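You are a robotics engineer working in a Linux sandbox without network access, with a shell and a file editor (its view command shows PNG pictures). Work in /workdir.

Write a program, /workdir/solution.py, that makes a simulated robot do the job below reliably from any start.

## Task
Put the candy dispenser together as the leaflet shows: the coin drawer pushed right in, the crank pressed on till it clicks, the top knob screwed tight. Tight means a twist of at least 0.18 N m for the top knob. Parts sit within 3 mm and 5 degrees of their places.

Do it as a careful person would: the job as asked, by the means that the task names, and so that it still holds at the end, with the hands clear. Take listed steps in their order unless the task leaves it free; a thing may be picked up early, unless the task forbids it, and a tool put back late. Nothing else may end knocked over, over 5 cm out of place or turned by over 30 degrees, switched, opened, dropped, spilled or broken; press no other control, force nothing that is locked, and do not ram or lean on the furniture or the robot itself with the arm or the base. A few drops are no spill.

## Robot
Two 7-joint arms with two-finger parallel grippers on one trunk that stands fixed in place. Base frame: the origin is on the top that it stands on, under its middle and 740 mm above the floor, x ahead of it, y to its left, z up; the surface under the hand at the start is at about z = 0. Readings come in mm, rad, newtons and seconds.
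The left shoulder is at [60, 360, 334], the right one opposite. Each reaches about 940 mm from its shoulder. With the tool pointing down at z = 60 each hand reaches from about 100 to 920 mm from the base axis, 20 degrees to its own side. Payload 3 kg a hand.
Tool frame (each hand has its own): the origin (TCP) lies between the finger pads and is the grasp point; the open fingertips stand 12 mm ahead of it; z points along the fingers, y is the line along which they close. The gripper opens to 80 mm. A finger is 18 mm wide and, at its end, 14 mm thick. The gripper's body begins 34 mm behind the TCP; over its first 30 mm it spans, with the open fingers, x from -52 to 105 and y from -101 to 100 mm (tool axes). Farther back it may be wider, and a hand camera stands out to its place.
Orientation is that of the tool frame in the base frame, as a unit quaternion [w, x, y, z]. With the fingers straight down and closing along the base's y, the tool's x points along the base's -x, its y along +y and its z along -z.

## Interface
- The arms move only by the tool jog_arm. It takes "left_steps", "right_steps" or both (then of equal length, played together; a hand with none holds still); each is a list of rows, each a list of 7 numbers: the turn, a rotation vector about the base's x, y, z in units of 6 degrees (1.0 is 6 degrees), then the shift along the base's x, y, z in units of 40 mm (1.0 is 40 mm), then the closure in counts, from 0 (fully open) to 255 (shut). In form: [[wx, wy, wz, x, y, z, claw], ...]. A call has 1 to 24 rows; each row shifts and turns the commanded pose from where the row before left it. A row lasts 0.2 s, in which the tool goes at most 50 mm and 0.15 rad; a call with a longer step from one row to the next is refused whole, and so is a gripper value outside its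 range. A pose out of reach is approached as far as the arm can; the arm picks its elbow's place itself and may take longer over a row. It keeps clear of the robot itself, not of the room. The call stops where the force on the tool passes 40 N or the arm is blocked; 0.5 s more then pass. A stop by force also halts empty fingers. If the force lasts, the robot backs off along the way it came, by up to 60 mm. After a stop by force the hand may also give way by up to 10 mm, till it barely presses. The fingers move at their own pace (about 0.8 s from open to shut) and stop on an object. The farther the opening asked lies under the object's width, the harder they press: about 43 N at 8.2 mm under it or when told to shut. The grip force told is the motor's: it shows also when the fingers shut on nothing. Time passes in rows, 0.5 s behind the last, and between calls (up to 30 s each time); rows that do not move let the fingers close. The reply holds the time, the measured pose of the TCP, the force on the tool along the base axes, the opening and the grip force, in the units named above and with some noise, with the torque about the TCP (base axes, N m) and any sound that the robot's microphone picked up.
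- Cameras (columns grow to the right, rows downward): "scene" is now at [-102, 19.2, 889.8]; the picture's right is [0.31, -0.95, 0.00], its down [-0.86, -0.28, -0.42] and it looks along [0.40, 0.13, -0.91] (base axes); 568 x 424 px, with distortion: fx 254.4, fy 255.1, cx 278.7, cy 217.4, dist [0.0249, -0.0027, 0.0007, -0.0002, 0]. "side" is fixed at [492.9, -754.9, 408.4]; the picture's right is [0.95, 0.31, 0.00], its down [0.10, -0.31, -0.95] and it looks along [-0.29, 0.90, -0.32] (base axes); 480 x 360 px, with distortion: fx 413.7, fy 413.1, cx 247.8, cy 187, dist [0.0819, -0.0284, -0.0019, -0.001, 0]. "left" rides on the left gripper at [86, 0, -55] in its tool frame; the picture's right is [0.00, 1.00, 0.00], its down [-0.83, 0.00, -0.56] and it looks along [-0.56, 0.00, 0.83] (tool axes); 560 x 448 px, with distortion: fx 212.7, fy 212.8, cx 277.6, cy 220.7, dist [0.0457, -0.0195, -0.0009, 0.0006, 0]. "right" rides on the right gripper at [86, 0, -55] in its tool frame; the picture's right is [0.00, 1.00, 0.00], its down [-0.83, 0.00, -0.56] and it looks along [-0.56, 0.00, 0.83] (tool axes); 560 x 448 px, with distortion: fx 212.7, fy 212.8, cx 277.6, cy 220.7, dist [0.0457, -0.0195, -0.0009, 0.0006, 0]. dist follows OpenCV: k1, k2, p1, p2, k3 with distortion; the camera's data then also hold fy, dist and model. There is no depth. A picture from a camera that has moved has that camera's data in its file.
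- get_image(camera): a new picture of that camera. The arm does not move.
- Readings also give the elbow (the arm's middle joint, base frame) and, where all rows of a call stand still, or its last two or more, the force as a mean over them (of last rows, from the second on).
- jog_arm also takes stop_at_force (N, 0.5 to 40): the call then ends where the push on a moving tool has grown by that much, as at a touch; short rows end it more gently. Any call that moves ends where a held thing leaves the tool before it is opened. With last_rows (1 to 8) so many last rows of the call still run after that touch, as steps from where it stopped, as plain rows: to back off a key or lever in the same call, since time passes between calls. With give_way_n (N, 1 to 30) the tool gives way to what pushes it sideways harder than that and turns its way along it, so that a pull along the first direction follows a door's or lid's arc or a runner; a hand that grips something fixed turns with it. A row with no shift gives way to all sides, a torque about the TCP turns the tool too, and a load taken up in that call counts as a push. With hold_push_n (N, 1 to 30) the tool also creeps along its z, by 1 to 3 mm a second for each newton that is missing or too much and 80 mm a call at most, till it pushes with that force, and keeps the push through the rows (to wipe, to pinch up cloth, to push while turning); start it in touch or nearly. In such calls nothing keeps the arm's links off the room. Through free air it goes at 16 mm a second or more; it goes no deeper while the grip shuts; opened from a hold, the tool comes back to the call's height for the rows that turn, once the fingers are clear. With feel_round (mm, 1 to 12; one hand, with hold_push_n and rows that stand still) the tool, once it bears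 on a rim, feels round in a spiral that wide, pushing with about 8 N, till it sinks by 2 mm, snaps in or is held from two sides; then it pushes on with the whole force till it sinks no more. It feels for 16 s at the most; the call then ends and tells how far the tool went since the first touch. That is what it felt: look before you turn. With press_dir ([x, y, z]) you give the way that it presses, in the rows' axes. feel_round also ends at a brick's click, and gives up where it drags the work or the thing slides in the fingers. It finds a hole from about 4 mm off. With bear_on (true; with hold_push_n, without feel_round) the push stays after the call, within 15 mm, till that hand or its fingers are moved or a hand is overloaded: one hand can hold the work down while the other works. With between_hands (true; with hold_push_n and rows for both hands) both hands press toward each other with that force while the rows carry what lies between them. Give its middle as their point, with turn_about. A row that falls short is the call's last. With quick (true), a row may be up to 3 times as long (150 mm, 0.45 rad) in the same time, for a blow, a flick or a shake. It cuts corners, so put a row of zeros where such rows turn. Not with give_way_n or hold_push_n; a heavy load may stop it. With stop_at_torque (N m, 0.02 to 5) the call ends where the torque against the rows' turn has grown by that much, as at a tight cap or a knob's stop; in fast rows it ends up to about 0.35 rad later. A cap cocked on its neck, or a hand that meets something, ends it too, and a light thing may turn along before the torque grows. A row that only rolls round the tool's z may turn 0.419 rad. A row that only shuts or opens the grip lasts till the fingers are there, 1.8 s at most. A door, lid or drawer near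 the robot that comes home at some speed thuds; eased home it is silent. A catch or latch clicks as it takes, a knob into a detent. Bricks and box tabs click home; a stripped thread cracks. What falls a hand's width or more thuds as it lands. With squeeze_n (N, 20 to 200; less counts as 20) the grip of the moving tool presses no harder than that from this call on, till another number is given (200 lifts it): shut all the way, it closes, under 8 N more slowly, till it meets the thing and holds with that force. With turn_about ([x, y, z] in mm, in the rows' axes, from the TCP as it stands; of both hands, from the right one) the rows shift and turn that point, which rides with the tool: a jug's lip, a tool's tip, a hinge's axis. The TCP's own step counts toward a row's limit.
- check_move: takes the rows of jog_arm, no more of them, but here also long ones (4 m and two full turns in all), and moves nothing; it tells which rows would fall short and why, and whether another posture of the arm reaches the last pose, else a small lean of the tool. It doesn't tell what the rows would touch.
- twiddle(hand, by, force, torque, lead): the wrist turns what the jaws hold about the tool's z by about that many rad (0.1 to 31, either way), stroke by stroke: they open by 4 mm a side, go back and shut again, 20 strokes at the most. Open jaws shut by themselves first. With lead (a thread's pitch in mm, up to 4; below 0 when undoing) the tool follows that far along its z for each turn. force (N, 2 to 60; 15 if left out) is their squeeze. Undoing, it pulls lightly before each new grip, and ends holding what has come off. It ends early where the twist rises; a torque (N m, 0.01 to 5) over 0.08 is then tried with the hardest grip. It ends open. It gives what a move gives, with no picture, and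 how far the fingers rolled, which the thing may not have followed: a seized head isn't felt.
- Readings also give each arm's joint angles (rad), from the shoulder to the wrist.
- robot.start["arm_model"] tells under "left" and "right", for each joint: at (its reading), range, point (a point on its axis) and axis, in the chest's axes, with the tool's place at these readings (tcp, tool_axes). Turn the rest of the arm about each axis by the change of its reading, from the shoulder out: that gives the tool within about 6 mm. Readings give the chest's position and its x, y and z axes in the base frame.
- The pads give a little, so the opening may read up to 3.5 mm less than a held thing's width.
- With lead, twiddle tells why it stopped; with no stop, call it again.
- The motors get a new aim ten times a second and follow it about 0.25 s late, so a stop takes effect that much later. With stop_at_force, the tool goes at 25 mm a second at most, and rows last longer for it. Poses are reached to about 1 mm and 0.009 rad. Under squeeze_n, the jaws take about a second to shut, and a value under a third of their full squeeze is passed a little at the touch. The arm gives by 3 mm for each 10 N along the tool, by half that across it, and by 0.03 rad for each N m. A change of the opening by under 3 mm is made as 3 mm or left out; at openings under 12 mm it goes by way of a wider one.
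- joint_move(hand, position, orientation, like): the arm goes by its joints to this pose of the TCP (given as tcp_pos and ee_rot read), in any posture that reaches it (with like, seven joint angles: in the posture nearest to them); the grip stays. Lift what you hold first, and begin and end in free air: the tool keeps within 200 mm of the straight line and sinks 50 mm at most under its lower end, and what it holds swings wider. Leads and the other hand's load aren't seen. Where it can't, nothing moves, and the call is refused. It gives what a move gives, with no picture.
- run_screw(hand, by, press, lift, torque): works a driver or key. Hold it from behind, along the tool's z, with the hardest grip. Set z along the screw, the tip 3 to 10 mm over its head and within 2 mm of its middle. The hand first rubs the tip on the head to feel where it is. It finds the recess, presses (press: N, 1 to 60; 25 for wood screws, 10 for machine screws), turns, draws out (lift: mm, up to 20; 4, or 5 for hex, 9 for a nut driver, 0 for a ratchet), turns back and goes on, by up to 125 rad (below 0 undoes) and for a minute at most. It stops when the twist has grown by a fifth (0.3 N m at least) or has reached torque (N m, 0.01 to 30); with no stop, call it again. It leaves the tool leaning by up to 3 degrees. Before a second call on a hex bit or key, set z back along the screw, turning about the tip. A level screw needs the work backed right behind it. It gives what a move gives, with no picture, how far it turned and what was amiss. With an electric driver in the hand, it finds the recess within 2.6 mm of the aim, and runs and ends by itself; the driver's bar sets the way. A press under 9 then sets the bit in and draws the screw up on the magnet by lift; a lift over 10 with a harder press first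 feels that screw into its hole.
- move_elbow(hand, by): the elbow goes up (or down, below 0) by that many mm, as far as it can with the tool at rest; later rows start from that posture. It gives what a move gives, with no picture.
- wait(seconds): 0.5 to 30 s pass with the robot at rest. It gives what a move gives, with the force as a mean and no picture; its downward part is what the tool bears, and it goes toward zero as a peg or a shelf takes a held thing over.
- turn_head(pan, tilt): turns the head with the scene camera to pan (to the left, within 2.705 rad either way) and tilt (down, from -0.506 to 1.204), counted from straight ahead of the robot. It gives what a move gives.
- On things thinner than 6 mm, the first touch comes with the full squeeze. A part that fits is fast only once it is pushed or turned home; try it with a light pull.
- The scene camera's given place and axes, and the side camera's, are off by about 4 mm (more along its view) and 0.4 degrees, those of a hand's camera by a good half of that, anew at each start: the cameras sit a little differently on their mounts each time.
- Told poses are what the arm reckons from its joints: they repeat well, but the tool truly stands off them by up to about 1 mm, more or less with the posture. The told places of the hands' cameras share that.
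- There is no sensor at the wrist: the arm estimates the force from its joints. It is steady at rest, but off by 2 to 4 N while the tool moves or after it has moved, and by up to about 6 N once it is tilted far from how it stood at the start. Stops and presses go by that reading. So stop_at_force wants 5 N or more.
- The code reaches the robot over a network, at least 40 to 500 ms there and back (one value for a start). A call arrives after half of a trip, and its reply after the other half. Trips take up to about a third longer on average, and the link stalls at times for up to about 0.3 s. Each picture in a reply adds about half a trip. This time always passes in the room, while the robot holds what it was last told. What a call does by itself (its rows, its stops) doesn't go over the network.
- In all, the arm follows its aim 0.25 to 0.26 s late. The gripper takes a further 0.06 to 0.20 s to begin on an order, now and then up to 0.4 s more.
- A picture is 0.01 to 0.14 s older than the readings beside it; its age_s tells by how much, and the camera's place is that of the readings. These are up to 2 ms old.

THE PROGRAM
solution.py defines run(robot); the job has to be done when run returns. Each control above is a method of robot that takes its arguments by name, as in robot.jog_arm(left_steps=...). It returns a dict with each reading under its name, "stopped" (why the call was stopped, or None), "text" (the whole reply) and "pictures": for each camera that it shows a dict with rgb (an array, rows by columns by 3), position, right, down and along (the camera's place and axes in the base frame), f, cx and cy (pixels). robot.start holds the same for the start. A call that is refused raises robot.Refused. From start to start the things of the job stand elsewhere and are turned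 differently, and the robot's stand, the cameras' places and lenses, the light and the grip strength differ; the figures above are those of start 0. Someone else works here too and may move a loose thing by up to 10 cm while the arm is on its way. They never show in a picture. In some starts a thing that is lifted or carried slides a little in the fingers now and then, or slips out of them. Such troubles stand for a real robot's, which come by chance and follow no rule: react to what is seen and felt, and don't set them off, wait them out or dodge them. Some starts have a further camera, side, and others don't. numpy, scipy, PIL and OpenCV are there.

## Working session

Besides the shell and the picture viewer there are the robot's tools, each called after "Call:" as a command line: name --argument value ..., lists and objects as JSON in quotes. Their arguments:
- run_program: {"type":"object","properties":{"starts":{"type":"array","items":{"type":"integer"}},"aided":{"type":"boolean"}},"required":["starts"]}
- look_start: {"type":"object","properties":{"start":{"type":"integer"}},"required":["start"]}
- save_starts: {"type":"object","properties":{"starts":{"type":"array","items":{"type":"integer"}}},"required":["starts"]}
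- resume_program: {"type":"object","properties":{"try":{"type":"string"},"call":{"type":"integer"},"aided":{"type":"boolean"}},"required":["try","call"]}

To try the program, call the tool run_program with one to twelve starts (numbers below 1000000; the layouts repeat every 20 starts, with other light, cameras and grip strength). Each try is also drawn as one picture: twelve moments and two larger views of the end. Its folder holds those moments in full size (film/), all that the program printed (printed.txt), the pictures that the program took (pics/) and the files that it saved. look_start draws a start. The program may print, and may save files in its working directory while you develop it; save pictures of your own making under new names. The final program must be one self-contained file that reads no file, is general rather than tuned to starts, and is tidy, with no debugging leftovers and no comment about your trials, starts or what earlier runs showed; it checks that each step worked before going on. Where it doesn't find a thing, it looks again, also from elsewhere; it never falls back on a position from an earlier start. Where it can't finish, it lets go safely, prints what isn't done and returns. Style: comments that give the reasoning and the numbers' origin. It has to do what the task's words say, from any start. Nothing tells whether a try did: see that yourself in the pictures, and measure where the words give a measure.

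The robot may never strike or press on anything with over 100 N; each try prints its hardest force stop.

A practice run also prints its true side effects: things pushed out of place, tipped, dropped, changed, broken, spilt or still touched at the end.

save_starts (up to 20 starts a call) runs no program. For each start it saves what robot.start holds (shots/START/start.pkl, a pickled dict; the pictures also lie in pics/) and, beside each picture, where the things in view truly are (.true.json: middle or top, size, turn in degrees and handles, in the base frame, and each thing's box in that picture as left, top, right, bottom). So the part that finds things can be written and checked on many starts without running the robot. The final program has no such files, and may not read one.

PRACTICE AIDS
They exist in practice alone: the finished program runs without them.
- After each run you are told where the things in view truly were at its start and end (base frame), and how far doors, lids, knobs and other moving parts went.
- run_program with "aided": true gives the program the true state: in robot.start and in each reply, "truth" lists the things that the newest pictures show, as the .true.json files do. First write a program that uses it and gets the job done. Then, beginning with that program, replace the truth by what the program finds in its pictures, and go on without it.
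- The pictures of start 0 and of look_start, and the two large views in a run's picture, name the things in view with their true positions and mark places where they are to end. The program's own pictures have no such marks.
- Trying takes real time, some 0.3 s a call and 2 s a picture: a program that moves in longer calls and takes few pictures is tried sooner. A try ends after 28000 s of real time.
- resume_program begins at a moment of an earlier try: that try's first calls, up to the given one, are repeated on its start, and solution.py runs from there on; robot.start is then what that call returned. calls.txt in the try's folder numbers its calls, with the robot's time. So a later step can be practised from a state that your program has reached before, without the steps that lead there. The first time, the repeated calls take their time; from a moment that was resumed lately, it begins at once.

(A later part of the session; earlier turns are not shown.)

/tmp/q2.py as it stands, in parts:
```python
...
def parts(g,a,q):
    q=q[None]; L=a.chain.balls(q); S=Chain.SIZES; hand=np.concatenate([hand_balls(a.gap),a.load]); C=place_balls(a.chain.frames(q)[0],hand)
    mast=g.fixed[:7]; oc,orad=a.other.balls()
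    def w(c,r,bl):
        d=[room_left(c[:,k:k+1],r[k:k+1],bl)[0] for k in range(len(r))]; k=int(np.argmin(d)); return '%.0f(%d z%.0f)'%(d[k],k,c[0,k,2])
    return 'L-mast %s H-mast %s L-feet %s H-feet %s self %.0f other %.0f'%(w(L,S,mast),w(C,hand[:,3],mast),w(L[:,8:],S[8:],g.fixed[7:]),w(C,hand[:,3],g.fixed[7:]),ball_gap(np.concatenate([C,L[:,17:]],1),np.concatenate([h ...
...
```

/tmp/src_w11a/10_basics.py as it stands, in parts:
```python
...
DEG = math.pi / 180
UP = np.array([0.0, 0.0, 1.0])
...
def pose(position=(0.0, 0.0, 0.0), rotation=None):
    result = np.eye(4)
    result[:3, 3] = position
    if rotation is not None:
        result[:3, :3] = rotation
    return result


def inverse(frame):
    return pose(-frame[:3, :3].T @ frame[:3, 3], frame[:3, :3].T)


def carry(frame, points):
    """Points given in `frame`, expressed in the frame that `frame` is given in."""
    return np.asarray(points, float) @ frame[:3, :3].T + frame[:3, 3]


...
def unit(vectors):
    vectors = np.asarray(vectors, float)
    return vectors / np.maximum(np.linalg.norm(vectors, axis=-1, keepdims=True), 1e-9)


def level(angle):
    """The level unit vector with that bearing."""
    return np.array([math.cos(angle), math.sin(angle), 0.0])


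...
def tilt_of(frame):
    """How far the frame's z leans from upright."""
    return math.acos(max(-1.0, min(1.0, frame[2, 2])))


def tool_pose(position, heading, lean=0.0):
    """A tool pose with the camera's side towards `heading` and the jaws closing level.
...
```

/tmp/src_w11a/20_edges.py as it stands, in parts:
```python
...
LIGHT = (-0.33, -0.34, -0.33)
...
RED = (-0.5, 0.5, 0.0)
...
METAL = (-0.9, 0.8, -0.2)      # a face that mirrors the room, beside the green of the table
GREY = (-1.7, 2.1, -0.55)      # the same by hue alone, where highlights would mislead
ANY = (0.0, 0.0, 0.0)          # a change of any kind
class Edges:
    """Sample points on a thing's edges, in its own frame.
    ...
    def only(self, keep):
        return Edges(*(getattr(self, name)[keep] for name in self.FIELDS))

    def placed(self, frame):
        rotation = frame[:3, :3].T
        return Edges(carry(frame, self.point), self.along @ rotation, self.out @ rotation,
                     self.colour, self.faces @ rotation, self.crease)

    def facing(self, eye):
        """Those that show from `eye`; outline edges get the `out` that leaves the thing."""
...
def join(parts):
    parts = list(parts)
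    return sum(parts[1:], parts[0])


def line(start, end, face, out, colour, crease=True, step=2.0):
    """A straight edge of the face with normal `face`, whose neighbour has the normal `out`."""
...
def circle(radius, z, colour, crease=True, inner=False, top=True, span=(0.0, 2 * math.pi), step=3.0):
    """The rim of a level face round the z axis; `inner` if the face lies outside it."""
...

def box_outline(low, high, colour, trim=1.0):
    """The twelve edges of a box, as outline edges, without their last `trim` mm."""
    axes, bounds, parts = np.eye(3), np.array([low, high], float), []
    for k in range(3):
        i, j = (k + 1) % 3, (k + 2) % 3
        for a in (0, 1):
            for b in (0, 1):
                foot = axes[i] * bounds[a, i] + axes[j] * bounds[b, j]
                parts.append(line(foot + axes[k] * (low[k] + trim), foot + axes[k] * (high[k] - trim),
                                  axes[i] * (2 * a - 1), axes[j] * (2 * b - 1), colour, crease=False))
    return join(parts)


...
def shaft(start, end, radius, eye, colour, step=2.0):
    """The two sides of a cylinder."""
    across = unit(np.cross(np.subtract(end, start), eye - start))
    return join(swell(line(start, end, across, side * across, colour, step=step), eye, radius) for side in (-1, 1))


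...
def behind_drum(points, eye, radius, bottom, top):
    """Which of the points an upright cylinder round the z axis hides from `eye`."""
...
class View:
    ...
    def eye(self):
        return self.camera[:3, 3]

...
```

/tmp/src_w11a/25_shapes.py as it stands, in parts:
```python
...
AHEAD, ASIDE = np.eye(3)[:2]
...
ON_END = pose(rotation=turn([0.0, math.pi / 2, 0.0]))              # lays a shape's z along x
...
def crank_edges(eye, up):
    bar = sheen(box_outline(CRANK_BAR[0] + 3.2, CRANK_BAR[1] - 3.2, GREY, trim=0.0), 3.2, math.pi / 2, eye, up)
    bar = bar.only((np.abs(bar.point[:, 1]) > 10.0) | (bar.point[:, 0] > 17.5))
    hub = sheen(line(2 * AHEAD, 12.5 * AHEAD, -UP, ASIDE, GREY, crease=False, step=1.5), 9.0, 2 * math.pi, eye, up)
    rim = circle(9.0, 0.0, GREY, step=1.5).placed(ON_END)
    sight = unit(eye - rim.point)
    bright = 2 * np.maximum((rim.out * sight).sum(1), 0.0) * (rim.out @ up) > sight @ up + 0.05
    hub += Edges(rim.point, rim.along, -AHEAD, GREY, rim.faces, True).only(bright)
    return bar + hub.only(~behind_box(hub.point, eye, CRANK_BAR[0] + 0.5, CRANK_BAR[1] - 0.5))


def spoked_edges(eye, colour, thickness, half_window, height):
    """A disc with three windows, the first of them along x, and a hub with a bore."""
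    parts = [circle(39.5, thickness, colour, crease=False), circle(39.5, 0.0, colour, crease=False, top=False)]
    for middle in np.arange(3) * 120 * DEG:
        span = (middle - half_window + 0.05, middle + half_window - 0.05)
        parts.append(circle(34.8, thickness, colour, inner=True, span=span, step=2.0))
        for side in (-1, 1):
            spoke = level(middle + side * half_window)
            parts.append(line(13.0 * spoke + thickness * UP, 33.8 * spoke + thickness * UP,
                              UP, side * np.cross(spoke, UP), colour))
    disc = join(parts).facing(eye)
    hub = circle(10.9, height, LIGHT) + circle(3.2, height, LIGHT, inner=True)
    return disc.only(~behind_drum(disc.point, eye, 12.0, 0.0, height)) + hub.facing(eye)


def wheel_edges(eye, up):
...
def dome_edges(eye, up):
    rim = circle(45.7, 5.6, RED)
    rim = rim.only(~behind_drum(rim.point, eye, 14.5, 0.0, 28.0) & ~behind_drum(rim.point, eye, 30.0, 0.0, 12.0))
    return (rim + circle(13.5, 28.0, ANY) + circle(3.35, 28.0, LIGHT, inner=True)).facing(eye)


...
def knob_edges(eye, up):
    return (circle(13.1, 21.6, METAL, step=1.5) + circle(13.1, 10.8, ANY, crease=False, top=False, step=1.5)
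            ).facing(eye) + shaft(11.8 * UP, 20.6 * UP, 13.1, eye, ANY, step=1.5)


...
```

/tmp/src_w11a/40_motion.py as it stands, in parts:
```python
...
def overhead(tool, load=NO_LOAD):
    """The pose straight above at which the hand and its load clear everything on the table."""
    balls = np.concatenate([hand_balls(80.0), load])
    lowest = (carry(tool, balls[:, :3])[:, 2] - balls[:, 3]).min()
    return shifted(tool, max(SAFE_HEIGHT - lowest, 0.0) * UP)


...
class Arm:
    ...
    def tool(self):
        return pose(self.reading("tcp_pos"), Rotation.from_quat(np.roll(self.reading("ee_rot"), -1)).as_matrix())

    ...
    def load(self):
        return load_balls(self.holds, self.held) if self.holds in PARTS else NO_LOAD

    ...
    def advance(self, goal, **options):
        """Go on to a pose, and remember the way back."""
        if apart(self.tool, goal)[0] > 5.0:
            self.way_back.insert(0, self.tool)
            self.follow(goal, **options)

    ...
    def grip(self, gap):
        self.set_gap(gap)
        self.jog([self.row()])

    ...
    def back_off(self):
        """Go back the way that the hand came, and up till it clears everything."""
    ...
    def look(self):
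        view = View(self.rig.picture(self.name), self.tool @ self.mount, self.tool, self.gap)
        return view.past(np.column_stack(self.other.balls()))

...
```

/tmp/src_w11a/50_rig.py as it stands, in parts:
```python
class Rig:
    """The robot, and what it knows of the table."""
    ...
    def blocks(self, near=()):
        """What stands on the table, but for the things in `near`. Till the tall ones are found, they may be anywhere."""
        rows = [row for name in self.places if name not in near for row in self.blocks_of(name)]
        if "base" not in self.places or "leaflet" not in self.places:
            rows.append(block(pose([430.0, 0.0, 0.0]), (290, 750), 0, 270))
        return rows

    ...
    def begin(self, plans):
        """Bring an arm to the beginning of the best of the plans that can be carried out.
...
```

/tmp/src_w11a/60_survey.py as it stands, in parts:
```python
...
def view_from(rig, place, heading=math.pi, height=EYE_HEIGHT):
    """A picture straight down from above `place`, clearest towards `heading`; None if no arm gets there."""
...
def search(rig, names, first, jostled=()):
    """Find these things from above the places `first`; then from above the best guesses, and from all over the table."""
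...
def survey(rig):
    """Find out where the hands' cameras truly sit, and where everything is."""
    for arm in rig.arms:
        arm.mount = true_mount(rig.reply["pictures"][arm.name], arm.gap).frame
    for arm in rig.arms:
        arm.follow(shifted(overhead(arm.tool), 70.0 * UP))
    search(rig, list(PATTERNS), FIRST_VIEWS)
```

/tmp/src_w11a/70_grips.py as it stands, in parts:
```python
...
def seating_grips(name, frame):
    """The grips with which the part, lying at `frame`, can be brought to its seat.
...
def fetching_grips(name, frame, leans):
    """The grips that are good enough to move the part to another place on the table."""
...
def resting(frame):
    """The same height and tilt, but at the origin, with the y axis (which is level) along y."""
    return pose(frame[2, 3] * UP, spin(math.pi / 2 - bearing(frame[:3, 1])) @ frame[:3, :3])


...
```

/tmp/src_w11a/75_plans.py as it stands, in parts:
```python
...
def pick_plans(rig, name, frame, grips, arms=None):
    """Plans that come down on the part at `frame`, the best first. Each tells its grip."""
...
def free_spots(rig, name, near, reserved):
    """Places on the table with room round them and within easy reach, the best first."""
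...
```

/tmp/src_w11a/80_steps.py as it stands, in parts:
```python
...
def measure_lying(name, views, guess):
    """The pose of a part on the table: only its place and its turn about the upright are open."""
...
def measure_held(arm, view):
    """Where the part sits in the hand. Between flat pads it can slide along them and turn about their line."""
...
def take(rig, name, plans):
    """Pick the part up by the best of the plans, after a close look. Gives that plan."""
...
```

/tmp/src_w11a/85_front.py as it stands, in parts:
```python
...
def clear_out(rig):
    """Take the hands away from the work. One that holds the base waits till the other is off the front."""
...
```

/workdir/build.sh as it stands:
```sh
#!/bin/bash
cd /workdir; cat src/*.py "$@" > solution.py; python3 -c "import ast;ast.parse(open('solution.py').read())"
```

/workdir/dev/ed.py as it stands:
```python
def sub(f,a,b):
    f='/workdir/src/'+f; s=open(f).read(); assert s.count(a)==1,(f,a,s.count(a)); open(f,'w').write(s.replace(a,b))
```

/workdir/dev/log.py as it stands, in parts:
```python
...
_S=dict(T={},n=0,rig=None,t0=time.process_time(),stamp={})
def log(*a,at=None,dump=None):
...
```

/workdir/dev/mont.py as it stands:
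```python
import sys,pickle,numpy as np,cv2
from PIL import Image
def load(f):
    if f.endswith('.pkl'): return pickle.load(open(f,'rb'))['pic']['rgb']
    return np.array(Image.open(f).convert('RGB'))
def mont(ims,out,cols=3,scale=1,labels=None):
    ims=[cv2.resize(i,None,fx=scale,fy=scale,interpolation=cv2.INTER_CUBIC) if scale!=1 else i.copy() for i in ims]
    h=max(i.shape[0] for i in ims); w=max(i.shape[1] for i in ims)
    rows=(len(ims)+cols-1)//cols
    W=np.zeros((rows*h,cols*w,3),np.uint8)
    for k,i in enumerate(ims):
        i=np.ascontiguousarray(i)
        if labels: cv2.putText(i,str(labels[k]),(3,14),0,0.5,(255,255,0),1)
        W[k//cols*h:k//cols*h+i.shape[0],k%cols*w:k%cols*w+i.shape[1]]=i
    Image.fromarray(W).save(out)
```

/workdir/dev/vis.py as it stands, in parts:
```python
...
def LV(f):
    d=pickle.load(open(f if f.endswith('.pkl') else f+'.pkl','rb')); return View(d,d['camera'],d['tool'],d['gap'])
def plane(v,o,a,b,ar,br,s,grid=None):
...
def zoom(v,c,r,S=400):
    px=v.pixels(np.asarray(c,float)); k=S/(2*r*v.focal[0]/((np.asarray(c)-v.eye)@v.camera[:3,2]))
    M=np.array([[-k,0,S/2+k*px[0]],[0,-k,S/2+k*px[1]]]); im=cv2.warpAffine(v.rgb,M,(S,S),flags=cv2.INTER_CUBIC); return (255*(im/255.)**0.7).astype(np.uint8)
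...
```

```bash
cd /workdir && cat > dev/e48.py <<'E'

import os
LEAN=dict(knob=100,drawer=120,crank=-75,wheel=120,guard=120,dome=120,ring=120)
def run(robot):
    rig=Rig(robot); survey(rig)
    for name in LEAN:
      try:
        frame=rig.places[name]; lean=LEAN[name]
        grips=fetching_grips(name,frame,(-27,-14,0) if lean>0 else (30,42,51))
        if name in('crank','drawer'): grips=[g for g in grips if g.opening>=70]
        for g in grips: g.cost=math.asin((frame@g.tool)[2,0])*np.sign(lean)*3+3
        arm=take(rig,name,pick_plans(rig,name,frame,grips)).arm
        for spot in free_spots(rig,name,frame[:3,3],[]):
            tools=[tool_pose([*spot[:2],z],h*DEG,lean*DEG) for z in (150,200) for h in range(0,360,30)]
            plans=rig.plans([[overhead(t,arm.load),t] for t in tools],[arm],gap=80.,load=arm.load,blocks=rig.blocks())
            if plans: break
        plan=rig.begin(plans); arm.advance(plan.way[1],rest=2); arm.look()
        arm.holds=None; arm.grip(80); arm.back_off()
        view_from(rig,spot); t=_S['T'][name]; c=np.array(t['centre'])*[1,1,0]
        rig.places[name]=pose(c)@resting(frame)
        log('TRUTH',name,t['centre'],t['tilt'],t['yaw'])
        for h in np.arange(4)*90*DEG: view_from(rig,c-95*level(h),h,275.)
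        for h in (180*DEG,): view_from(rig,c-60*level(h),h,150.)
      except Trouble as e:
        log('SETBACK',name,e); clear_out(rig)
    log('END')
E
./build.sh dev/log.py dev/e48.py
```

```text
(no output)
```

Call:
run_program --starts '[154,156]' --aided true

```text
start 154: the program ran to its end; ended at 321 s after 200 calls; force stops 0; side effects: gum ring is still touched; picture: runs/048_start154/film.png
truly, at the start (base frame, mm): candy dispenser base middle [229.0, 157.0, 134.0], turned -20.0 degrees; dispensing wheel middle [271.0, 312.0, 11.0], turned 69.0 degrees; guard plate middle [261.0, -148.0, 9.0], turned 17.0 degrees; globe gasket middle [179.0, -26.0, 5.0], turned -79.0 degrees; dispenser globe middle [422.0, 315.0, 53.0], turned -94.0 degrees; top ring middle [385.0, 136.0, 6.0], turned -136.0 degrees; dispenser dome middle [401.0, 463.0, 14.0], turned 109.0 degrees; coin drawer middle [209.0, 439.0, 11.0], turned -159.0 degrees; dispenser crank middle [59.0, -138.0, 9.0], turned 152.0 degrees; top knob middle [377.0, -87.0, 13.0], turned 147.0 degrees; leaflet middle [525.0, -211.0, 133.0], turned -92.0 degrees
truly, at the end (base frame, mm): 
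  76/ 25 v8 TRUTH knob [674.0, 209.0, 13.0] 64 8.00
 127/ 28 v13 SETBACK drawer no arm can get there
 127/ 28 v13 SETBACK crank no arm can get there
 127/ 28 v13 SETBACK wheel no arm can get there
 168/ 34 v17 TRUTH guard [466.0, 113.0, 11.0] 167 152.00
 248/ 40 v26 TRUTH dome [401.0, 463.0, 14.0] 0 109.00
 321/ 44 v33 SETBACK ring the right arm did not get where it was sent
 321/ 44 v33 END

start 156: the program ran to its end; ended at 531 s after 271 calls; force stops 0; side effects: none; picture: runs/048_start156/film.png
truly, at the start (base frame, mm): candy dispenser base middle [409.0, 64.0, 134.0], turned -22.0 degrees; dispensing wheel middle [164.0, -57.0, 11.0], turned 81.0 degrees; guard plate middle [331.0, -354.0, 9.0], turned 158.0 degrees; globe gasket middle [238.0, 99.0, 5.0], turned -83.0 degrees; dispenser globe middle [373.0, 261.0, 53.0], turned -82.0 degrees; top ring middle [330.0, -136.0, 6.0], turned 21.0 degrees; dispenser dome middle [421.0, 407.0, 14.0], turned -62.0 degrees; coin drawer middle [222.0, 404.0, 11.0], turned 144.0 degrees; dispenser crank middle [108.0, -170.0, 9.0], turned -55.0 degrees; top knob middle [251.0, -43.0, 13.0], turned -52.0 degrees; leaflet middle [573.0, -250.0, 133.0], turned -89.0 degrees
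truly, at the end (base frame, mm): candy dispenser base middle [409.0, 64.0, 134.0], turned -22.0 degrees; dispensing wheel middle [479.0, 416.0, 11.0], turned -34.0 degrees; guard plate middle [298.0, -191.0, 15.0], turned -22.0 degrees; globe gasket middle [238.0, 99.0, 5.0], turned -83.0 degrees; dispenser globe middle [373.0, 261.0, 53.0], turned -82.0 degrees; top ring middle [334.0, -133.0, 6.0], turned 21.0 degrees; dispenser dome middle [421.0, 407.0, 14.0], turned -62.0 degrees; coin drawer middle [222.0, 404.0, 11.0], turned 144.0 degrees; dispenser crank middle [583.0, 164.0, 9.0], turned -174.0 degrees; top knob middle [554.0, 615.0, 13.0], turned -15.0 degrees; leaflet middle [573.0, -250.0, 133.0], turned -89.0 degrees
  93/ 24 v8 TRUTH knob [554.0, 615.0, 13.0] 180 -15.00
 150/ 27 v13 SETBACK drawer no arm can get there
 203/ 30 v17 TRUTH crank [583.0, 164.0, 9.0] 101 -174.00
 316/ 37 v26 TRUTH wheel [479.0, 416.0, 11.0] 178 -34.00
 423/ 45 v35 TRUTH guard [637.0, 301.0, 342.0] 61 -89.00
 494/ 49 v42 SETBACK dome a finger met something on the way down
 527/ 52 v44 SETBACK ring the jaws did not shut on it
 531/ 52 v44 END
```

```bash
cd /workdir && cat > /tmp/k4.py <<'E'
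exec(open('dev/vis.py').read())
for r in ('048_start154','048_start156'):
    for f in sorted(glob.glob(f'runs/{r}/v*.pkl'))[4:]:
        d=pickle.load(open(f,'rb'))
        odd={k:(t['centre'],t['tilt']) for k,t in d['T'].items() if t['tilt']>8 and k!='crank' or k=='crank' and 0}
        print(r[-3:],f[-7:-4],d['arm'][0],d['holds'],d['camera'][:3,3].round(),odd)
E
python3 /tmp/k4.py | cut -c1-190
```

```text
154 005 l None [275. -60. 357.] {}
154 006 l None [275. -61.  98.] {}
154 007 l knob [626. 240. 276.] {'knob': ([586.0, 172.0, 206.0], 127)}
154 008 l None [589. 180. 447.] {'knob': ([674.0, 209.0, 13.0], 64)}
154 009 l None [579. 210. 277.] {'knob': ([674.0, 209.0, 13.0], 64)}
154 010 r None [676. 113. 273.] {'knob': ([674.0, 209.0, 13.0], 64)}
154 011 l None [770. 209. 277.] {'knob': ([674.0, 209.0, 13.0], 64)}
154 012 l None [675. 303. 278.] {'knob': ([674.0, 209.0, 13.0], 64)}
154 013 l None [734. 208. 153.] {'knob': ([674.0, 209.0, 13.0], 64)}
154 014 l None [330. -75. 348.] {'knob': ([674.0, 209.0, 13.0], 64)}
154 015 l None [329. -75.  84.] {'knob': ([674.0, 209.0, 13.0], 64)}
154 016 l guard [607. 229. 248.] {'guard': ([557.0, 143.0, 217.0], 158), 'knob': ([674.0, 209.0, 13.0], 64)}
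154 017 l None [559. 149. 447.] {}
154 018 l None [371. 113. 278.] {}
154 019 l None [465.  19. 277.] {}
154 020 l None [562. 113. 277.] {}
154 021 l None [467. 207. 277.] {}
154 022 l None [525. 113. 152.] {}
154 023 l None [399. 670. 350.] {}
154 024 l None [398. 606.  74.] {}
154 025 l dome [609. 493. 248.] {}
154 026 l None [529. 540. 447.] {}
154 027 l None [306. 462. 278.] {}
154 028 l None [400. 369. 278.] {}
154 029 l None [496. 462. 276.] {}
154 030 l None [402. 557. 277.] {}
154 031 l None [461. 462. 153.] {}
154 032 r None [471.  98. 391.] {}
154 033 r None [470.  98. 133.] {}
156 005 l None [344. -69. 377.] {}
156 006 l None [343. -69. 121.] {}
156 007 l knob [624. 479. 225.] {'knob': ([585.0, 548.0, 152.0], 114)}
156 008 l None [590. 539. 446.] {'knob': ([554.0, 615.0, 13.0], 180)}
156 009 l None [459. 616. 276.] {'knob': ([554.0, 615.0, 13.0], 180)}
156 010 l None [553. 520. 276.] {'knob': ([554.0, 615.0, 13.0], 180)}
156 011 l None [648. 614. 275.] {'knob': ([554.0, 615.0, 13.0], 180)}
156 012 l None [555. 709. 276.] {'knob': ([554.0, 615.0, 13.0], 180)}
156 013 l None [614. 614. 150.] {'knob': ([554.0, 615.0, 13.0], 180)}
156 014 l None [ 132. -152.  430.] {'knob': ([554.0, 615.0, 13.0], 180)}
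156 015 l None [  90. -186.  164.] {'knob': ([554.0, 615.0, 13.0], 180)}
156 016 l crank [589. 285. 131.] {'knob': ([554.0, 615.0, 13.0], 180)}
156 017 l None [590. 209. 447.] {'knob': ([554.0, 615.0, 13.0], 180)}
156 018 r None [488. 162. 275.] {'knob': ([554.0, 615.0, 13.0], 180)}
156 019 l None [583.  68. 275.] {'knob': ([554.0, 615.0, 13.0], 180)}
156 020 l None [679. 163. 275.] {'knob': ([554.0, 615.0, 13.0], 180)}
156 021 l None [585. 258. 276.] {'knob': ([554.0, 615.0, 13.0], 180)}
156 022 l None [643. 164. 151.] {'knob': ([554.0, 615.0, 13.0], 180)}
156 023 l None [258. -22. 344.] {'knob': ([554.0, 615.0, 13.0], 180)}
156 024 l None [257. -19.  85.] {'knob': ([554.0, 615.0, 13.0], 180)}
156 025 l wheel [634. 221. 247.] {'wheel': ([586.0, 305.0, 216.0], 158), 'knob': ([554.0, 615.0, 13.0], 180)}
156 026 l None [589. 298. 446.] {'wheel': ([479.0, 416.0, 11.0], 178), 'knob': ([554.0, 615.0, 13.0], 180)}
156 027 l None [384. 415. 276.] {'wheel': ([479.0, 416.0, 11.0], 178), 'knob': ([554.0, 615.0, 13.0], 180)}
156 028 l None [477. 321. 276.] {'wheel': ([479.0, 416.0, 11.0], 178), 'knob': ([554.0, 615.0, 13.0], 180)}
156 029 l None [574. 415. 276.] {'wheel': ([479.0, 416.0, 11.0], 178), 'knob': ([554.0, 615.0, 13.0], 180)}
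156 030 l None [480. 510. 277.] {'wheel': ([479.0, 416.0, 11.0], 178), 'knob': ([554.0, 615.0, 13.0], 180)}
156 031 l None [538. 414. 150.] {'wheel': ([479.0, 416.0, 11.0], 178), 'knob': ([554.0, 615.0, 13.0], 180)}
156 032 l None [ 338. -252.  347.] {'wheel': ([479.0, 416.0, 11.0], 178), 'knob': ([554.0, 615.0, 13.0], 180)}
156 033 l None [ 337. -252.   83.] {'wheel': ([479.0, 416.0, 11.0], 178), 'knob': ([554.0, 615.0, 13.0], 180)}
156 034 l guard [635. 221. 246.] {'wheel': ([479.0, 416.0, 11.0], 178), 'guard': ([585.0, 308.0, 217.0], 158), 'knob': ([554.0, 615.0, 13.0], 180)}
156 035 l None [590. 299. 445.] {'wheel': ([479.0, 416.0, 11.0], 178), 'guard': ([637.0, 301.0, 342.0], 61), 'knob': ([554.0, 615.0, 13.0], 180)}
156 036 l None [542. 303. 276.] {'wheel': ([479.0, 416.0, 11.0], 178), 'guard': ([502.0, 277.0, 172.0], 61), 'knob': ([554.0, 615.0, 13.0], 180)}
156 037 l None [637. 206. 277.] {'wheel': ([479.0, 416.0, 11.0], 178), 'guard': ([638.0, 159.0, 174.0], 61), 'knob': ([554.0, 615.0, 13.0], 180)}
156 038 l None [733. 302. 276.] {'wheel': ([479.0, 416.0, 11.0], 178), 'guard': ([733.0, 255.0, 173.0], 61), 'knob': ([554.0, 615.0, 13.0], 180)}
156 039 l None [637. 397. 276.] {'wheel': ([479.0, 416.0, 11.0], 178), 'guard': ([636.0, 442.0, 173.0], 61), 'knob': ([554.0, 615.0, 13.0], 180)}
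156 040 l None [697. 300. 151.] {'wheel': ([479.0, 416.0, 11.0], 178), 'guard': ([720.0, 341.0, 49.0], 60), 'knob': ([554.0, 615.0, 13.0], 180)}
156 041 l None [514. 434. 390.] {'wheel': ([479.0, 416.0, 11.0], 178), 'guard': ([411.0, 405.0, 356.0], 14), 'knob': ([554.0, 615.0, 13.0], 180)}
156 042 l None [514. 435. 129.] {'wheel': ([479.0, 416.0, 11.0], 178), 'guard': ([411.0, 405.0, 94.0], 14), 'knob': ([554.0, 615.0, 13.0], 180)}
156 043 l None [ 346. -246.  352.] {'wheel': ([479.0, 416.0, 11.0], 178), 'guard': ([308.0, -190.0, 16.0], 12), 'knob': ([554.0, 615.0, 13.0], 180)}
156 044 l None [ 346. -244.   94.] {'wheel': ([479.0, 416.0, 11.0], 178), 'guard': ([308.0, -190.0, 16.0], 12), 'knob': ([554.0, 615.0, 13.0], 180)}
```

```bash
cd /workdir && cat > /tmp/k5.py <<'E'
exec(open('dev/vis.py').read())
ims=[]
def z(run,n,c,r):
    v=LV(f'runs/048_start{run}/v{n:03d}'); im=zoom(v,c,r,300); cv2.putText(im,f'{run} v{n}',(4,16),0,0.5,(255,255,0),1); ims.append(im)
for n in (9,10,12,13): z(154,n,[674,209,13],28)
for n in (17,19,22): z(154,n,[466,113,11],55)
z(154,25,pickle.load(open('runs/048_start154/v025.pkl','rb'))['tool'][:3,3],70)
for n in (26,28,31): z(156,n,[479,416,11],55)
z(156,9,[554,615,13],28)
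cv2.imwrite('/tmp/k1.png',np.vstack([np.hstack(ims[i:i+4]) for i in (0,4,8)])[...,::-1])
E
python3 /tmp/k5.py; grep -n "dome\|ring\|>" runs/048_start154/log.txt | tail -12 | cut -c1-220
```

```text
8:  17/ 16 v4 find ring 0.96 | true-est [1.  1.  0.5]
16:  68/ 24 v7    > heard: thud
24: 161/ 33 v16    > heard: thud
26: 217/ 38 v22 take dome left lean -38 cost 1.27
27: 218/ 38 v23 find dome 0.82 | true-est [ 0. -4.  0.] (old)
29: 221/ 38 v24 lying dome 0.86 126 | true-est [0.7 0.7 0. ] (old)
30: 241/ 39 v25    > heard: thud
31: 248/ 40 v26 TRUTH dome [401.0, 463.0, 14.0] 0 109.00
32: 298/ 43 v31 take ring right lean 0 cost 3.29
33: 300/ 43 v32 find ring 0.94 | true-est [-1.  -1.   0.5] (old)
35: 303/ 43 v33 lying ring 0.99 157 | true-est [-0.8  0.6  0.5] (old)
36: 321/ 44 v33 SETBACK ring the right arm did not get where it was sent
```

View /tmp/k1.png

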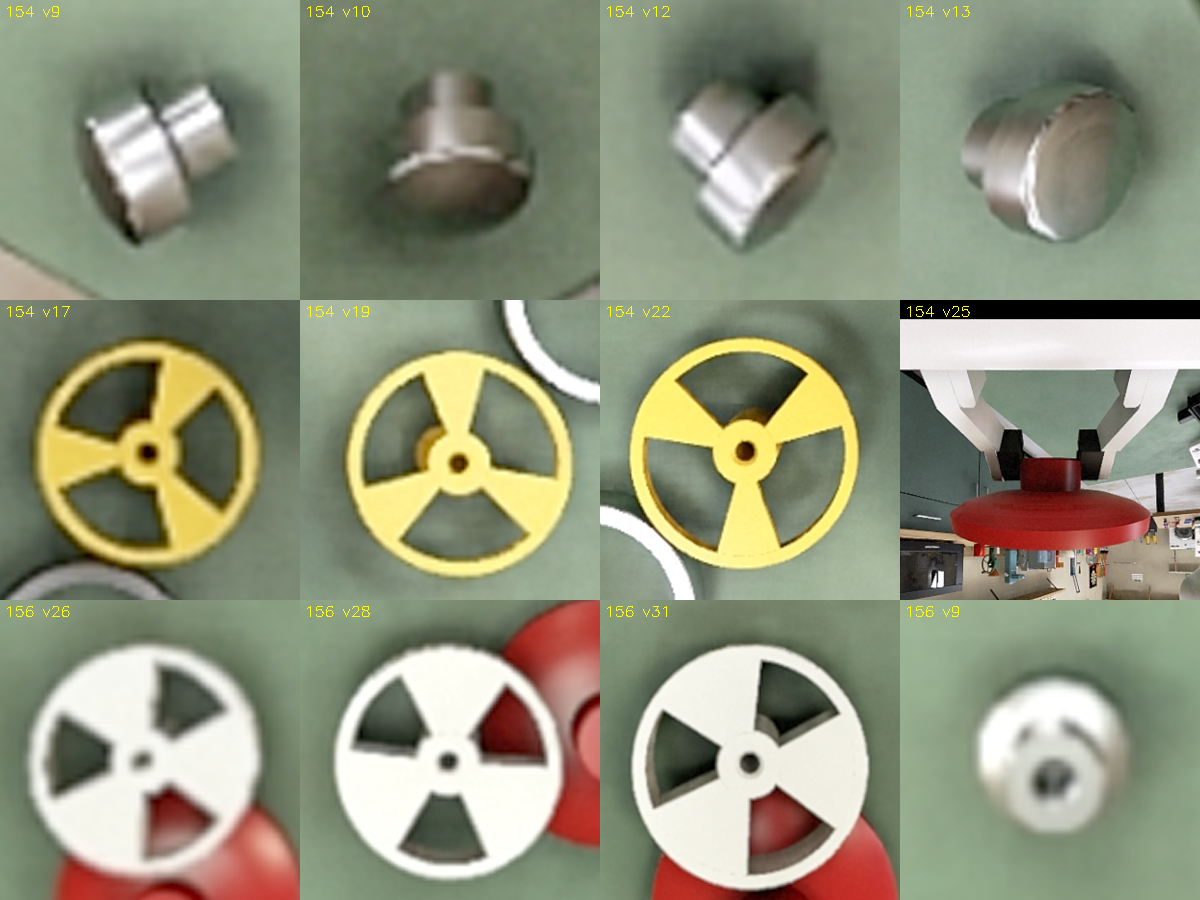

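```bash
cd /workdir && cat > /tmp/k6.py <<'E'
exec(open('dev/vis.py').read())
ims=[LV(f'runs/048_start154/v{n:03d}').rgb for n in (26,29)]
cv2.imwrite('/tmp/k1.png',np.hstack(ims)[...,::-1])
E
python3 /tmp/k6.py; tail -5 runs/048_start154/full.txt | cut -c1-330
```

```text
309.7 v33 jog_arm right 1 rows d=[0. 0. 0.] claw 255  | pos [385.6, 97.7, 15.9] F [-0.1, 0.3, 0.0] M [-0.06, 0.08, -0.01] gap 6.2 | 
313.4 v33 jog_arm right 16 rows d=[ -1.1  -0.2 323.5] claw 255  | pos [385.0, 97.7, 340.1] F [-1.3, 0.5, -0.5] M [-0.1, -0.1, -0.04] gap 6.2 | 
313.4 v33 joint_move right   | pos [385.0, 97.7, 340.1] F [-1.3, 0.5, -0.5] M [-0.1, -0.1, -0.04] gap 6.2 | 
316.5 v33 joint_move right   | pos [541.9, 38.3, 356.1] F [-0.8, -0.3, -0.4] M [0.22, -0.21, 0.22] gap 6.2 | 
321.2 v33 joint_move right   | pos [589.8, 150.2, 474.7] F [-1.9, -0.4, 2.3] M [0.47, 0.38, 0.3] gap 6.2 | 
```

View /tmp/k1.png

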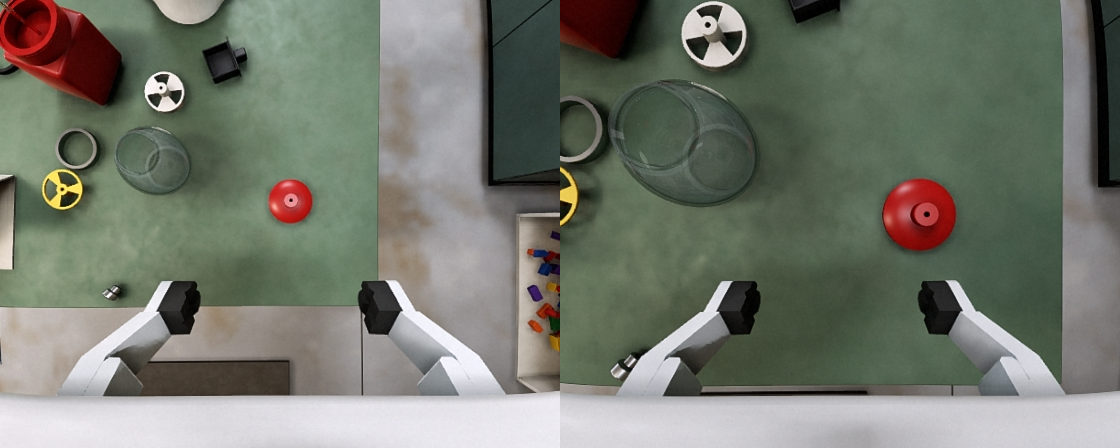

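```bash
cd /workdir
cat > /tmp/k7.py <<'E'
exec(open('dev/vis.py').read())
ims=[]
for r,n in (('047_start157',77),('047_start157',75),('047_start154',None),('047_start150',None)):
    if n is None:
        n=max(int(f[-7:-4]) for f in glob.glob(f'runs/{r}/v*.pkl') if pickle.load(open(f,'rb'))['holds']=='knob')
    d=pickle.load(open(f'runs/{r}/v{n:03d}.pkl','rb')); v=LV(f'runs/{r}/v{n:03d}')
    held=inverse(seating_grips('knob',None)[0].tool) if r[-3:]=='157' else d['held']
    F=v.tool@held
    ims.append(plane(v,F[:3,3],v.tool[:3,1],UP,(-18,18),(-10,32),0.11,2))
cv2.imwrite('/tmp/k1.png',np.hstack(ims)[...,::-1])
E
python3 /tmp/k7.py
```

```text
(no output)
```

View /tmp/k1.png

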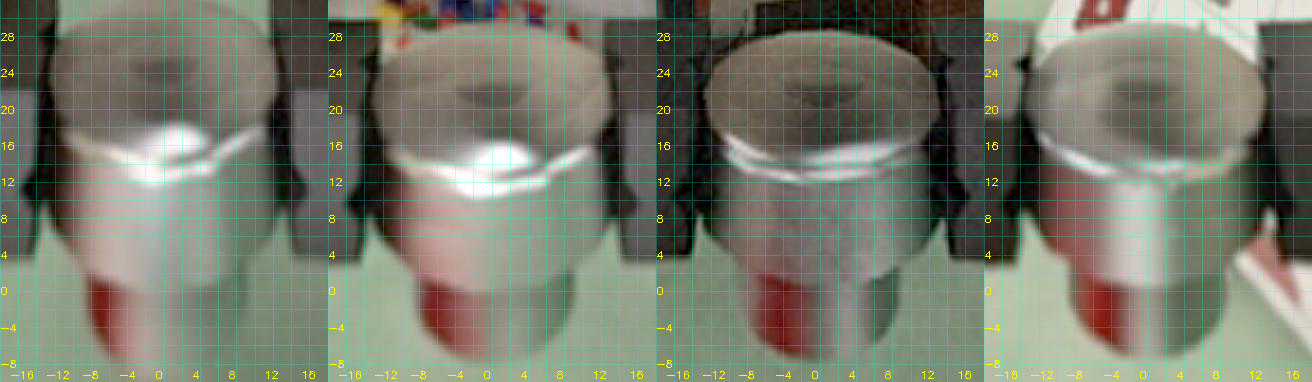

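```bash
cd /workdir && cat > /tmp/e1.py <<'E'
exec(open('dev/ed.py').read())
sub('20_edges.py','''def box_outline(''','''def rim(radius, z, colour, top=True, step=1.5):
    """The edge between a cylinder's side and its end, which shows wherever either of them does."""
    edges = circle(radius, z, colour, crease=False, top=top, step=step)
    return Edges(edges.point, edges.along, edges.out, colour, edges.faces, True)


def box_outline(''')
sub('25_shapes.py','''    rim = circle(9.0, 0.0, GREY, step=1.5).placed(ON_END)
    sight = unit(eye - rim.point)
    bright = 2 * np.maximum((rim.out * sight).sum(1), 0.0) * (rim.out @ up) > sight @ up + 0.05
    hub += Edges(rim.point, rim.along, -AHEAD, GREY, rim.faces, True).only(bright)''','''    mouth = circle(9.0, 0.0, GREY, step=1.5).placed(ON_END)
    sight = unit(eye - mouth.point)
    bright = 2 * np.maximum((mouth.out * sight).sum(1), 0.0) * (mouth.out @ up) > sight @ up + 0.05
    hub += Edges(mouth.point, mouth.along, -AHEAD, GREY, mouth.faces, True).only(bright)''')
sub('25_shapes.py','''    rim = circle(45.7, 5.6, RED)
    rim = rim.only(~behind_drum(rim.point, eye, 14.5, 0.0, 28.0) & ~behind_drum(rim.point, eye, 30.0, 0.0, 12.0))
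    return (rim + circle''','''    brim = circle(45.7, 5.6, RED)
    brim = brim.only(~behind_drum(brim.point, eye, 14.5, 0.0, 28.0) & ~behind_drum(brim.point, eye, 30.0, 0.0, 12.0))
    return (brim + circle''')
sub('25_shapes.py','''    return (circle(13.1, 21.6, METAL, step=1.5) + circle(13.1, 10.8, ANY, crease=False, top=False, step=1.5)
            ).facing(eye) + shaft(11.8 * UP, 20.6 * UP, 13.1, eye, ANY, step=1.5)
''','''    head = (rim(13.1, 21.6, METAL if eye[2] > 21.6 else ANY) + rim(13.1, 10.8, ANY, top=False)).facing(eye)
    stem = (rim(8.3, 0.0, ANY, top=False) + circle(3.3, 0.0, LIGHT, inner=True, top=False)).facing(eye)
    head += shaft(11.8 * UP, 20.6 * UP, 13.1, eye, ANY, step=1.5)
    stem += shaft(1.0 * UP, 9.0 * UP, 8.3, eye, ANY, step=1.5)
    return (head.only(~behind_drum(head.point, eye, 8.3, 0.0, 10.8))
            + stem.only(~behind_drum(stem.point, eye, 13.1, 10.8, 21.6)))
''')
sub('25_shapes.py','''    parts = [circle(39.5, thickness, colour, crease=False), circle(39.5, 0.0, colour, crease=False, top=False)]
    for middle in np.arange(3) * 120 * DEG:
        span = (middle - half_window + 0.05, middle + half_window - 0.05)
        parts.append(circle(34.8, thickness, colour, inner=True, span=span, step=2.0))
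        for side in (-1, 1):
            spoke = level(middle + side * half_window)
            parts.append(line(13.0 * spoke + thickness * UP, 33.8 * spoke + thickness * UP,
                              UP, side * np.cross(spoke, UP), colour))
    disc = join(parts).facing(eye)
    hub''','''    parts = [circle(39.5, thickness, colour, crease=False), circle(39.5, 0.0, colour, crease=False, top=False)]
    top = eye[2] > 0.0
    z, face = (thickness, UP) if top else (0.0, -UP)
    for middle in np.arange(3) * 120 * DEG:
        span = (middle - half_window + 0.05, middle + half_window - 0.05)
        parts.append(circle(34.8, z, colour, inner=True, top=top, span=span, step=2.0))
        for side in (-1, 1):
            spoke = level(middle + side * half_window)
            parts.append(line(13.0 * spoke + z * UP, 33.8 * spoke + z * UP, face, side * np.cross(spoke, UP), colour))
    disc = join(parts).facing(eye)
    if not top:
        return disc + circle(3.2, 0.0, LIGHT, inner=True, top=False)
    hub''')
E
python3 /tmp/e1.py; cat > /tmp/k8.py <<'E'
exec(open('dev/vis.py').read())
import re
class A: pass
def log(*a,**k): A.last=a
for r in sorted(glob.glob('runs/04[37]_start*')+glob.glob('runs/037_start*')):
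    f=r+'/log.txt' if os.path.exists(r+'/log.txt') else r+'/printed.txt'
    for l in open(f):
        m=re.search(r'v(\d+) (in hand|lying|seated) knob',l)
        if not m: continue
        n=int(m.group(1)); d=pickle.load(open(f'{r}/v{n:03d}.pkl','rb')); v=LV(f'{r}/v{n:03d}'); t=d['T'].get('knob')
        if not t: continue
        if m.group(2)=='in hand':
            a=A(); a.holds='knob'; a.gap=0; a.held=d['held']; F=v.tool@measure_held(a,v); x=A.last
            print(r[5:],n,'hand',t['tilt'],'%.0f'%(tilt_of(F)/DEG),np.array(t['centre'])-carry(F,[0,0,12.5]),x[3][0],x[4][0],x[4][2].round(1),x[4][3][1].round())
        elif m.group(2)=='lying':
            F=measure_lying('knob',[v],d['places']['knob']); print(r[5:],n,'lying',t['tilt'],np.array(t['centre'])[:2]-F.frame[:2,3],'%.2f'%F.support)
E
python3 /tmp/k8.py
```

```text
037_start122 62 lying 0 [0.07 2.16] 0.52
037_start122 64 hand 0 1 [-0.43  0.98 -1.28] 0.65 0.66 [-0.  0. -1.] 1.0
037_start123 69 lying 0 [-0.61 -0.19] 0.66
037_start123 71 hand 0 1 [ 1.55 -0.4  -1.98] 0.75 0.76 [ 0.8  0.  -1.3] 2.0
037_start137 27 lying 0 [-0.28 -0.63] 0.62
037_start138 64 lying 0 [-1.26 -0.29] 0.66
037_start138 66 lying 0 [ 0.38 -0.78] 0.71
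037_start138 68 hand 0 1 [-0.83 -0.39  0.15] 0.46 0.51 [-2.9  0.1  2.6] 3.0
037_start139 69 lying 0 [ 0.91 -0.13] 0.79
037_start139 71 lying 0 [0.05 1.05] 0.75
037_start139 73 hand 0 2 [ 0.43 -0.83  0.13] 0.54 0.63 [ 3.4 -0.  -3.7] 2.0
043_start141 27 lying 0 [-0.8   0.39] 0.80
043_start142 64 lying 0 [0.1  0.98] 0.62
043_start142 66 hand 1 1 [-1.23  0.67 -1.05] 0.63 0.66 [ 0.6 -0.2 -1.6] 2.0
043_start143 59 lying 0 [ 0.13 -0.66] 0.64
043_start143 61 hand 0 1 [ 1.21 -0.14 -0.99] 0.76 0.81 [ 0.9 -0.  -1.1] 1.0
043_start144 72 lying 0 [ 0.02 -0.49] 0.61
043_start144 74 lying 0 [-0.32  0.13] 0.56
043_start144 76 hand 0 1 [ 0.87  0.43 -1.26] 0.76 0.78 [ 1.6 -0.  -2.1] 2.0
043_start144 78 hand 0 1 [ 1.97  0.58 -1.57] 0.75 0.78 [ 1.8  0.1 -0.6] 2.0
043_start144 80 lying 0 [0.16 0.08] 0.66
043_start144 82 hand 1 1 [ 0.93 -0.03 -1.58] 0.74 0.74 [ 1.8 -0.1 -2. ] 2.0
043_start146 58 lying 0 [ 0.24 -0.47] 0.66
043_start146 60 lying 0 [ 0.84 -0.16] 0.83
043_start146 62 hand 0 1 [-0.94 -0.88 -0.99] 0.55 0.6 [-2.5 -0.1  1.1] 4.0
043_start146 64 lying 0 [0.64 0.1 ] 0.74
043_start146 66 hand 0 1 [ 0.45 -0.69 -0.68] 0.57 0.57 [ 3.3 -0.2 -2.8] 1.0
043_start147 80 lying 0 [-0.77 -0.68] 0.76
043_start147 82 lying 0 [0.63 0.2 ] 0.72
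043_start147 84 hand 0 1 [ 0.06 -0.4   0.39] 0.54 0.57 [-4.3 -0.3  3.8] 3.0
043_start148 7 lying 0 [ 0.89 -0.6 ] 0.73
043_start148 70 lying 0 [ 0.19 -0.15] 0.74
043_start148 72 hand 0 1 [ 0.16 -1.44 -1.27] 0.64 0.67 [ 1.8  0.1 -1.9] 2.0
043_start149 72 lying 0 [-0.71 -0.14] 0.79
043_start149 74 lying 0 [ 0.15 -0.33] 0.81
043_start149 76 hand 0 1 [ 1.12 -0.4  -0.13] 0.53 0.63 [ 4.2  0.3 -4.2] 0.0
047_start150 63 lying 0 [-0.53 -0.06] 0.69
047_start150 66 lying 0 [0.39 0.19] 0.66
047_start150 68 hand 0 3 [-0.27 -2.22 -2.5 ] 0.28 0.71 [ 1.8 -0.2  6.6] 2.0
047_start150 70 lying 0 [-0.51  0.12] 0.76
047_start150 72 hand 1 2 [ 0.01 -0.69 -0.1 ] 0.53 0.53 [ 1.7 -0.1 -2.6] 2.0
047_start151 87 lying 0 [0.74 0.89] 0.83
047_start151 89 lying 0 [0.65 0.17] 0.76
047_start151 92 lying 180 [0.45 0.28] 0.35
047_start151 94 hand 180 21 [ 9.3  -2.57 -3.15] 0.2 0.51 [ 5.9 -0.2 -2.6] -21.0
047_start151 96 lying 180 [5.43 0.46] 0.59
047_start151 98 hand 180 23 [ 9.25 -2.02 -3.1 ] 0.15 0.5 [ 6.1 -0.1 -2.5] -23.0
047_start151 100 hand 158 0 [ 6.48 -3.42 -6.86] 0.48 0.48 [-0.  -0.1  0. ] -1.0
047_start151 102 lying 180 [ 5.98 -0.08] 0.60
047_start151 104 hand 180 20 [ 9.02 -2.29 -3.63] 0.15 0.52 [ 6.1 -0.1 -2.8] -20.0
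047_start151 106 hand 158 0 [ 6.19  3.94 -6.74] 0.42 0.39 [-0.2 -0.2  0.2] -1.0
047_start151 108 lying 180 [-4.68 -3.11] 0.58
047_start151 110 hand 180 0 [-6.37  1.83  1.4 ] 0.31 0.45 [ 5.3 -0.1 -2.3] -24.0
047_start153 72 lying 0 [ 0.06 -1.07] 0.68
047_start153 74 hand 0 1 [ 0.1  -0.38 -0.47] 0.54 0.58 [ 0.4 -0.1 -0.5] 1.0
047_start154 63 lying 0 [ 0.73 -0.06] 0.70
047_start154 65 hand 1 1 [ 1.71  0.58 -0.32] 0.77 0.79 [ 1.3  0.1 -1.4] 2.0
047_start155 77 lying 0 [ 1.63 -0.85] 0.50
047_start155 79 lying 0 [0.88 0.71] 0.64
047_start155 81 hand 2 1 [ 1.12 -0.2  -0.87] 0.42 0.48 [ 0.2  0.  -0.5] 2.0
047_start156 71 lying 0 [-0.73 -0.37] 0.78
047_start156 73 hand 0 1 [-0.63 -1.57 -1.45] 0.65 0.66 [ 0.9  0.  -1.5] 2.0
047_start157 23 lying 0 [0.52 0.47] 0.71
047_start157 73 lying 0 [-0.25  0.56] 0.67
047_start157 75 hand 1 1 [-0.22  1.   -0.32] 0.62 0.63 [ 1.3  0.  -2. ] 2.0
047_start157 77 hand 9 11 [ 0.81  2.61 -2.37] 0.41 0.61 [ 2.2  0.5 -1.4] 11.0
```

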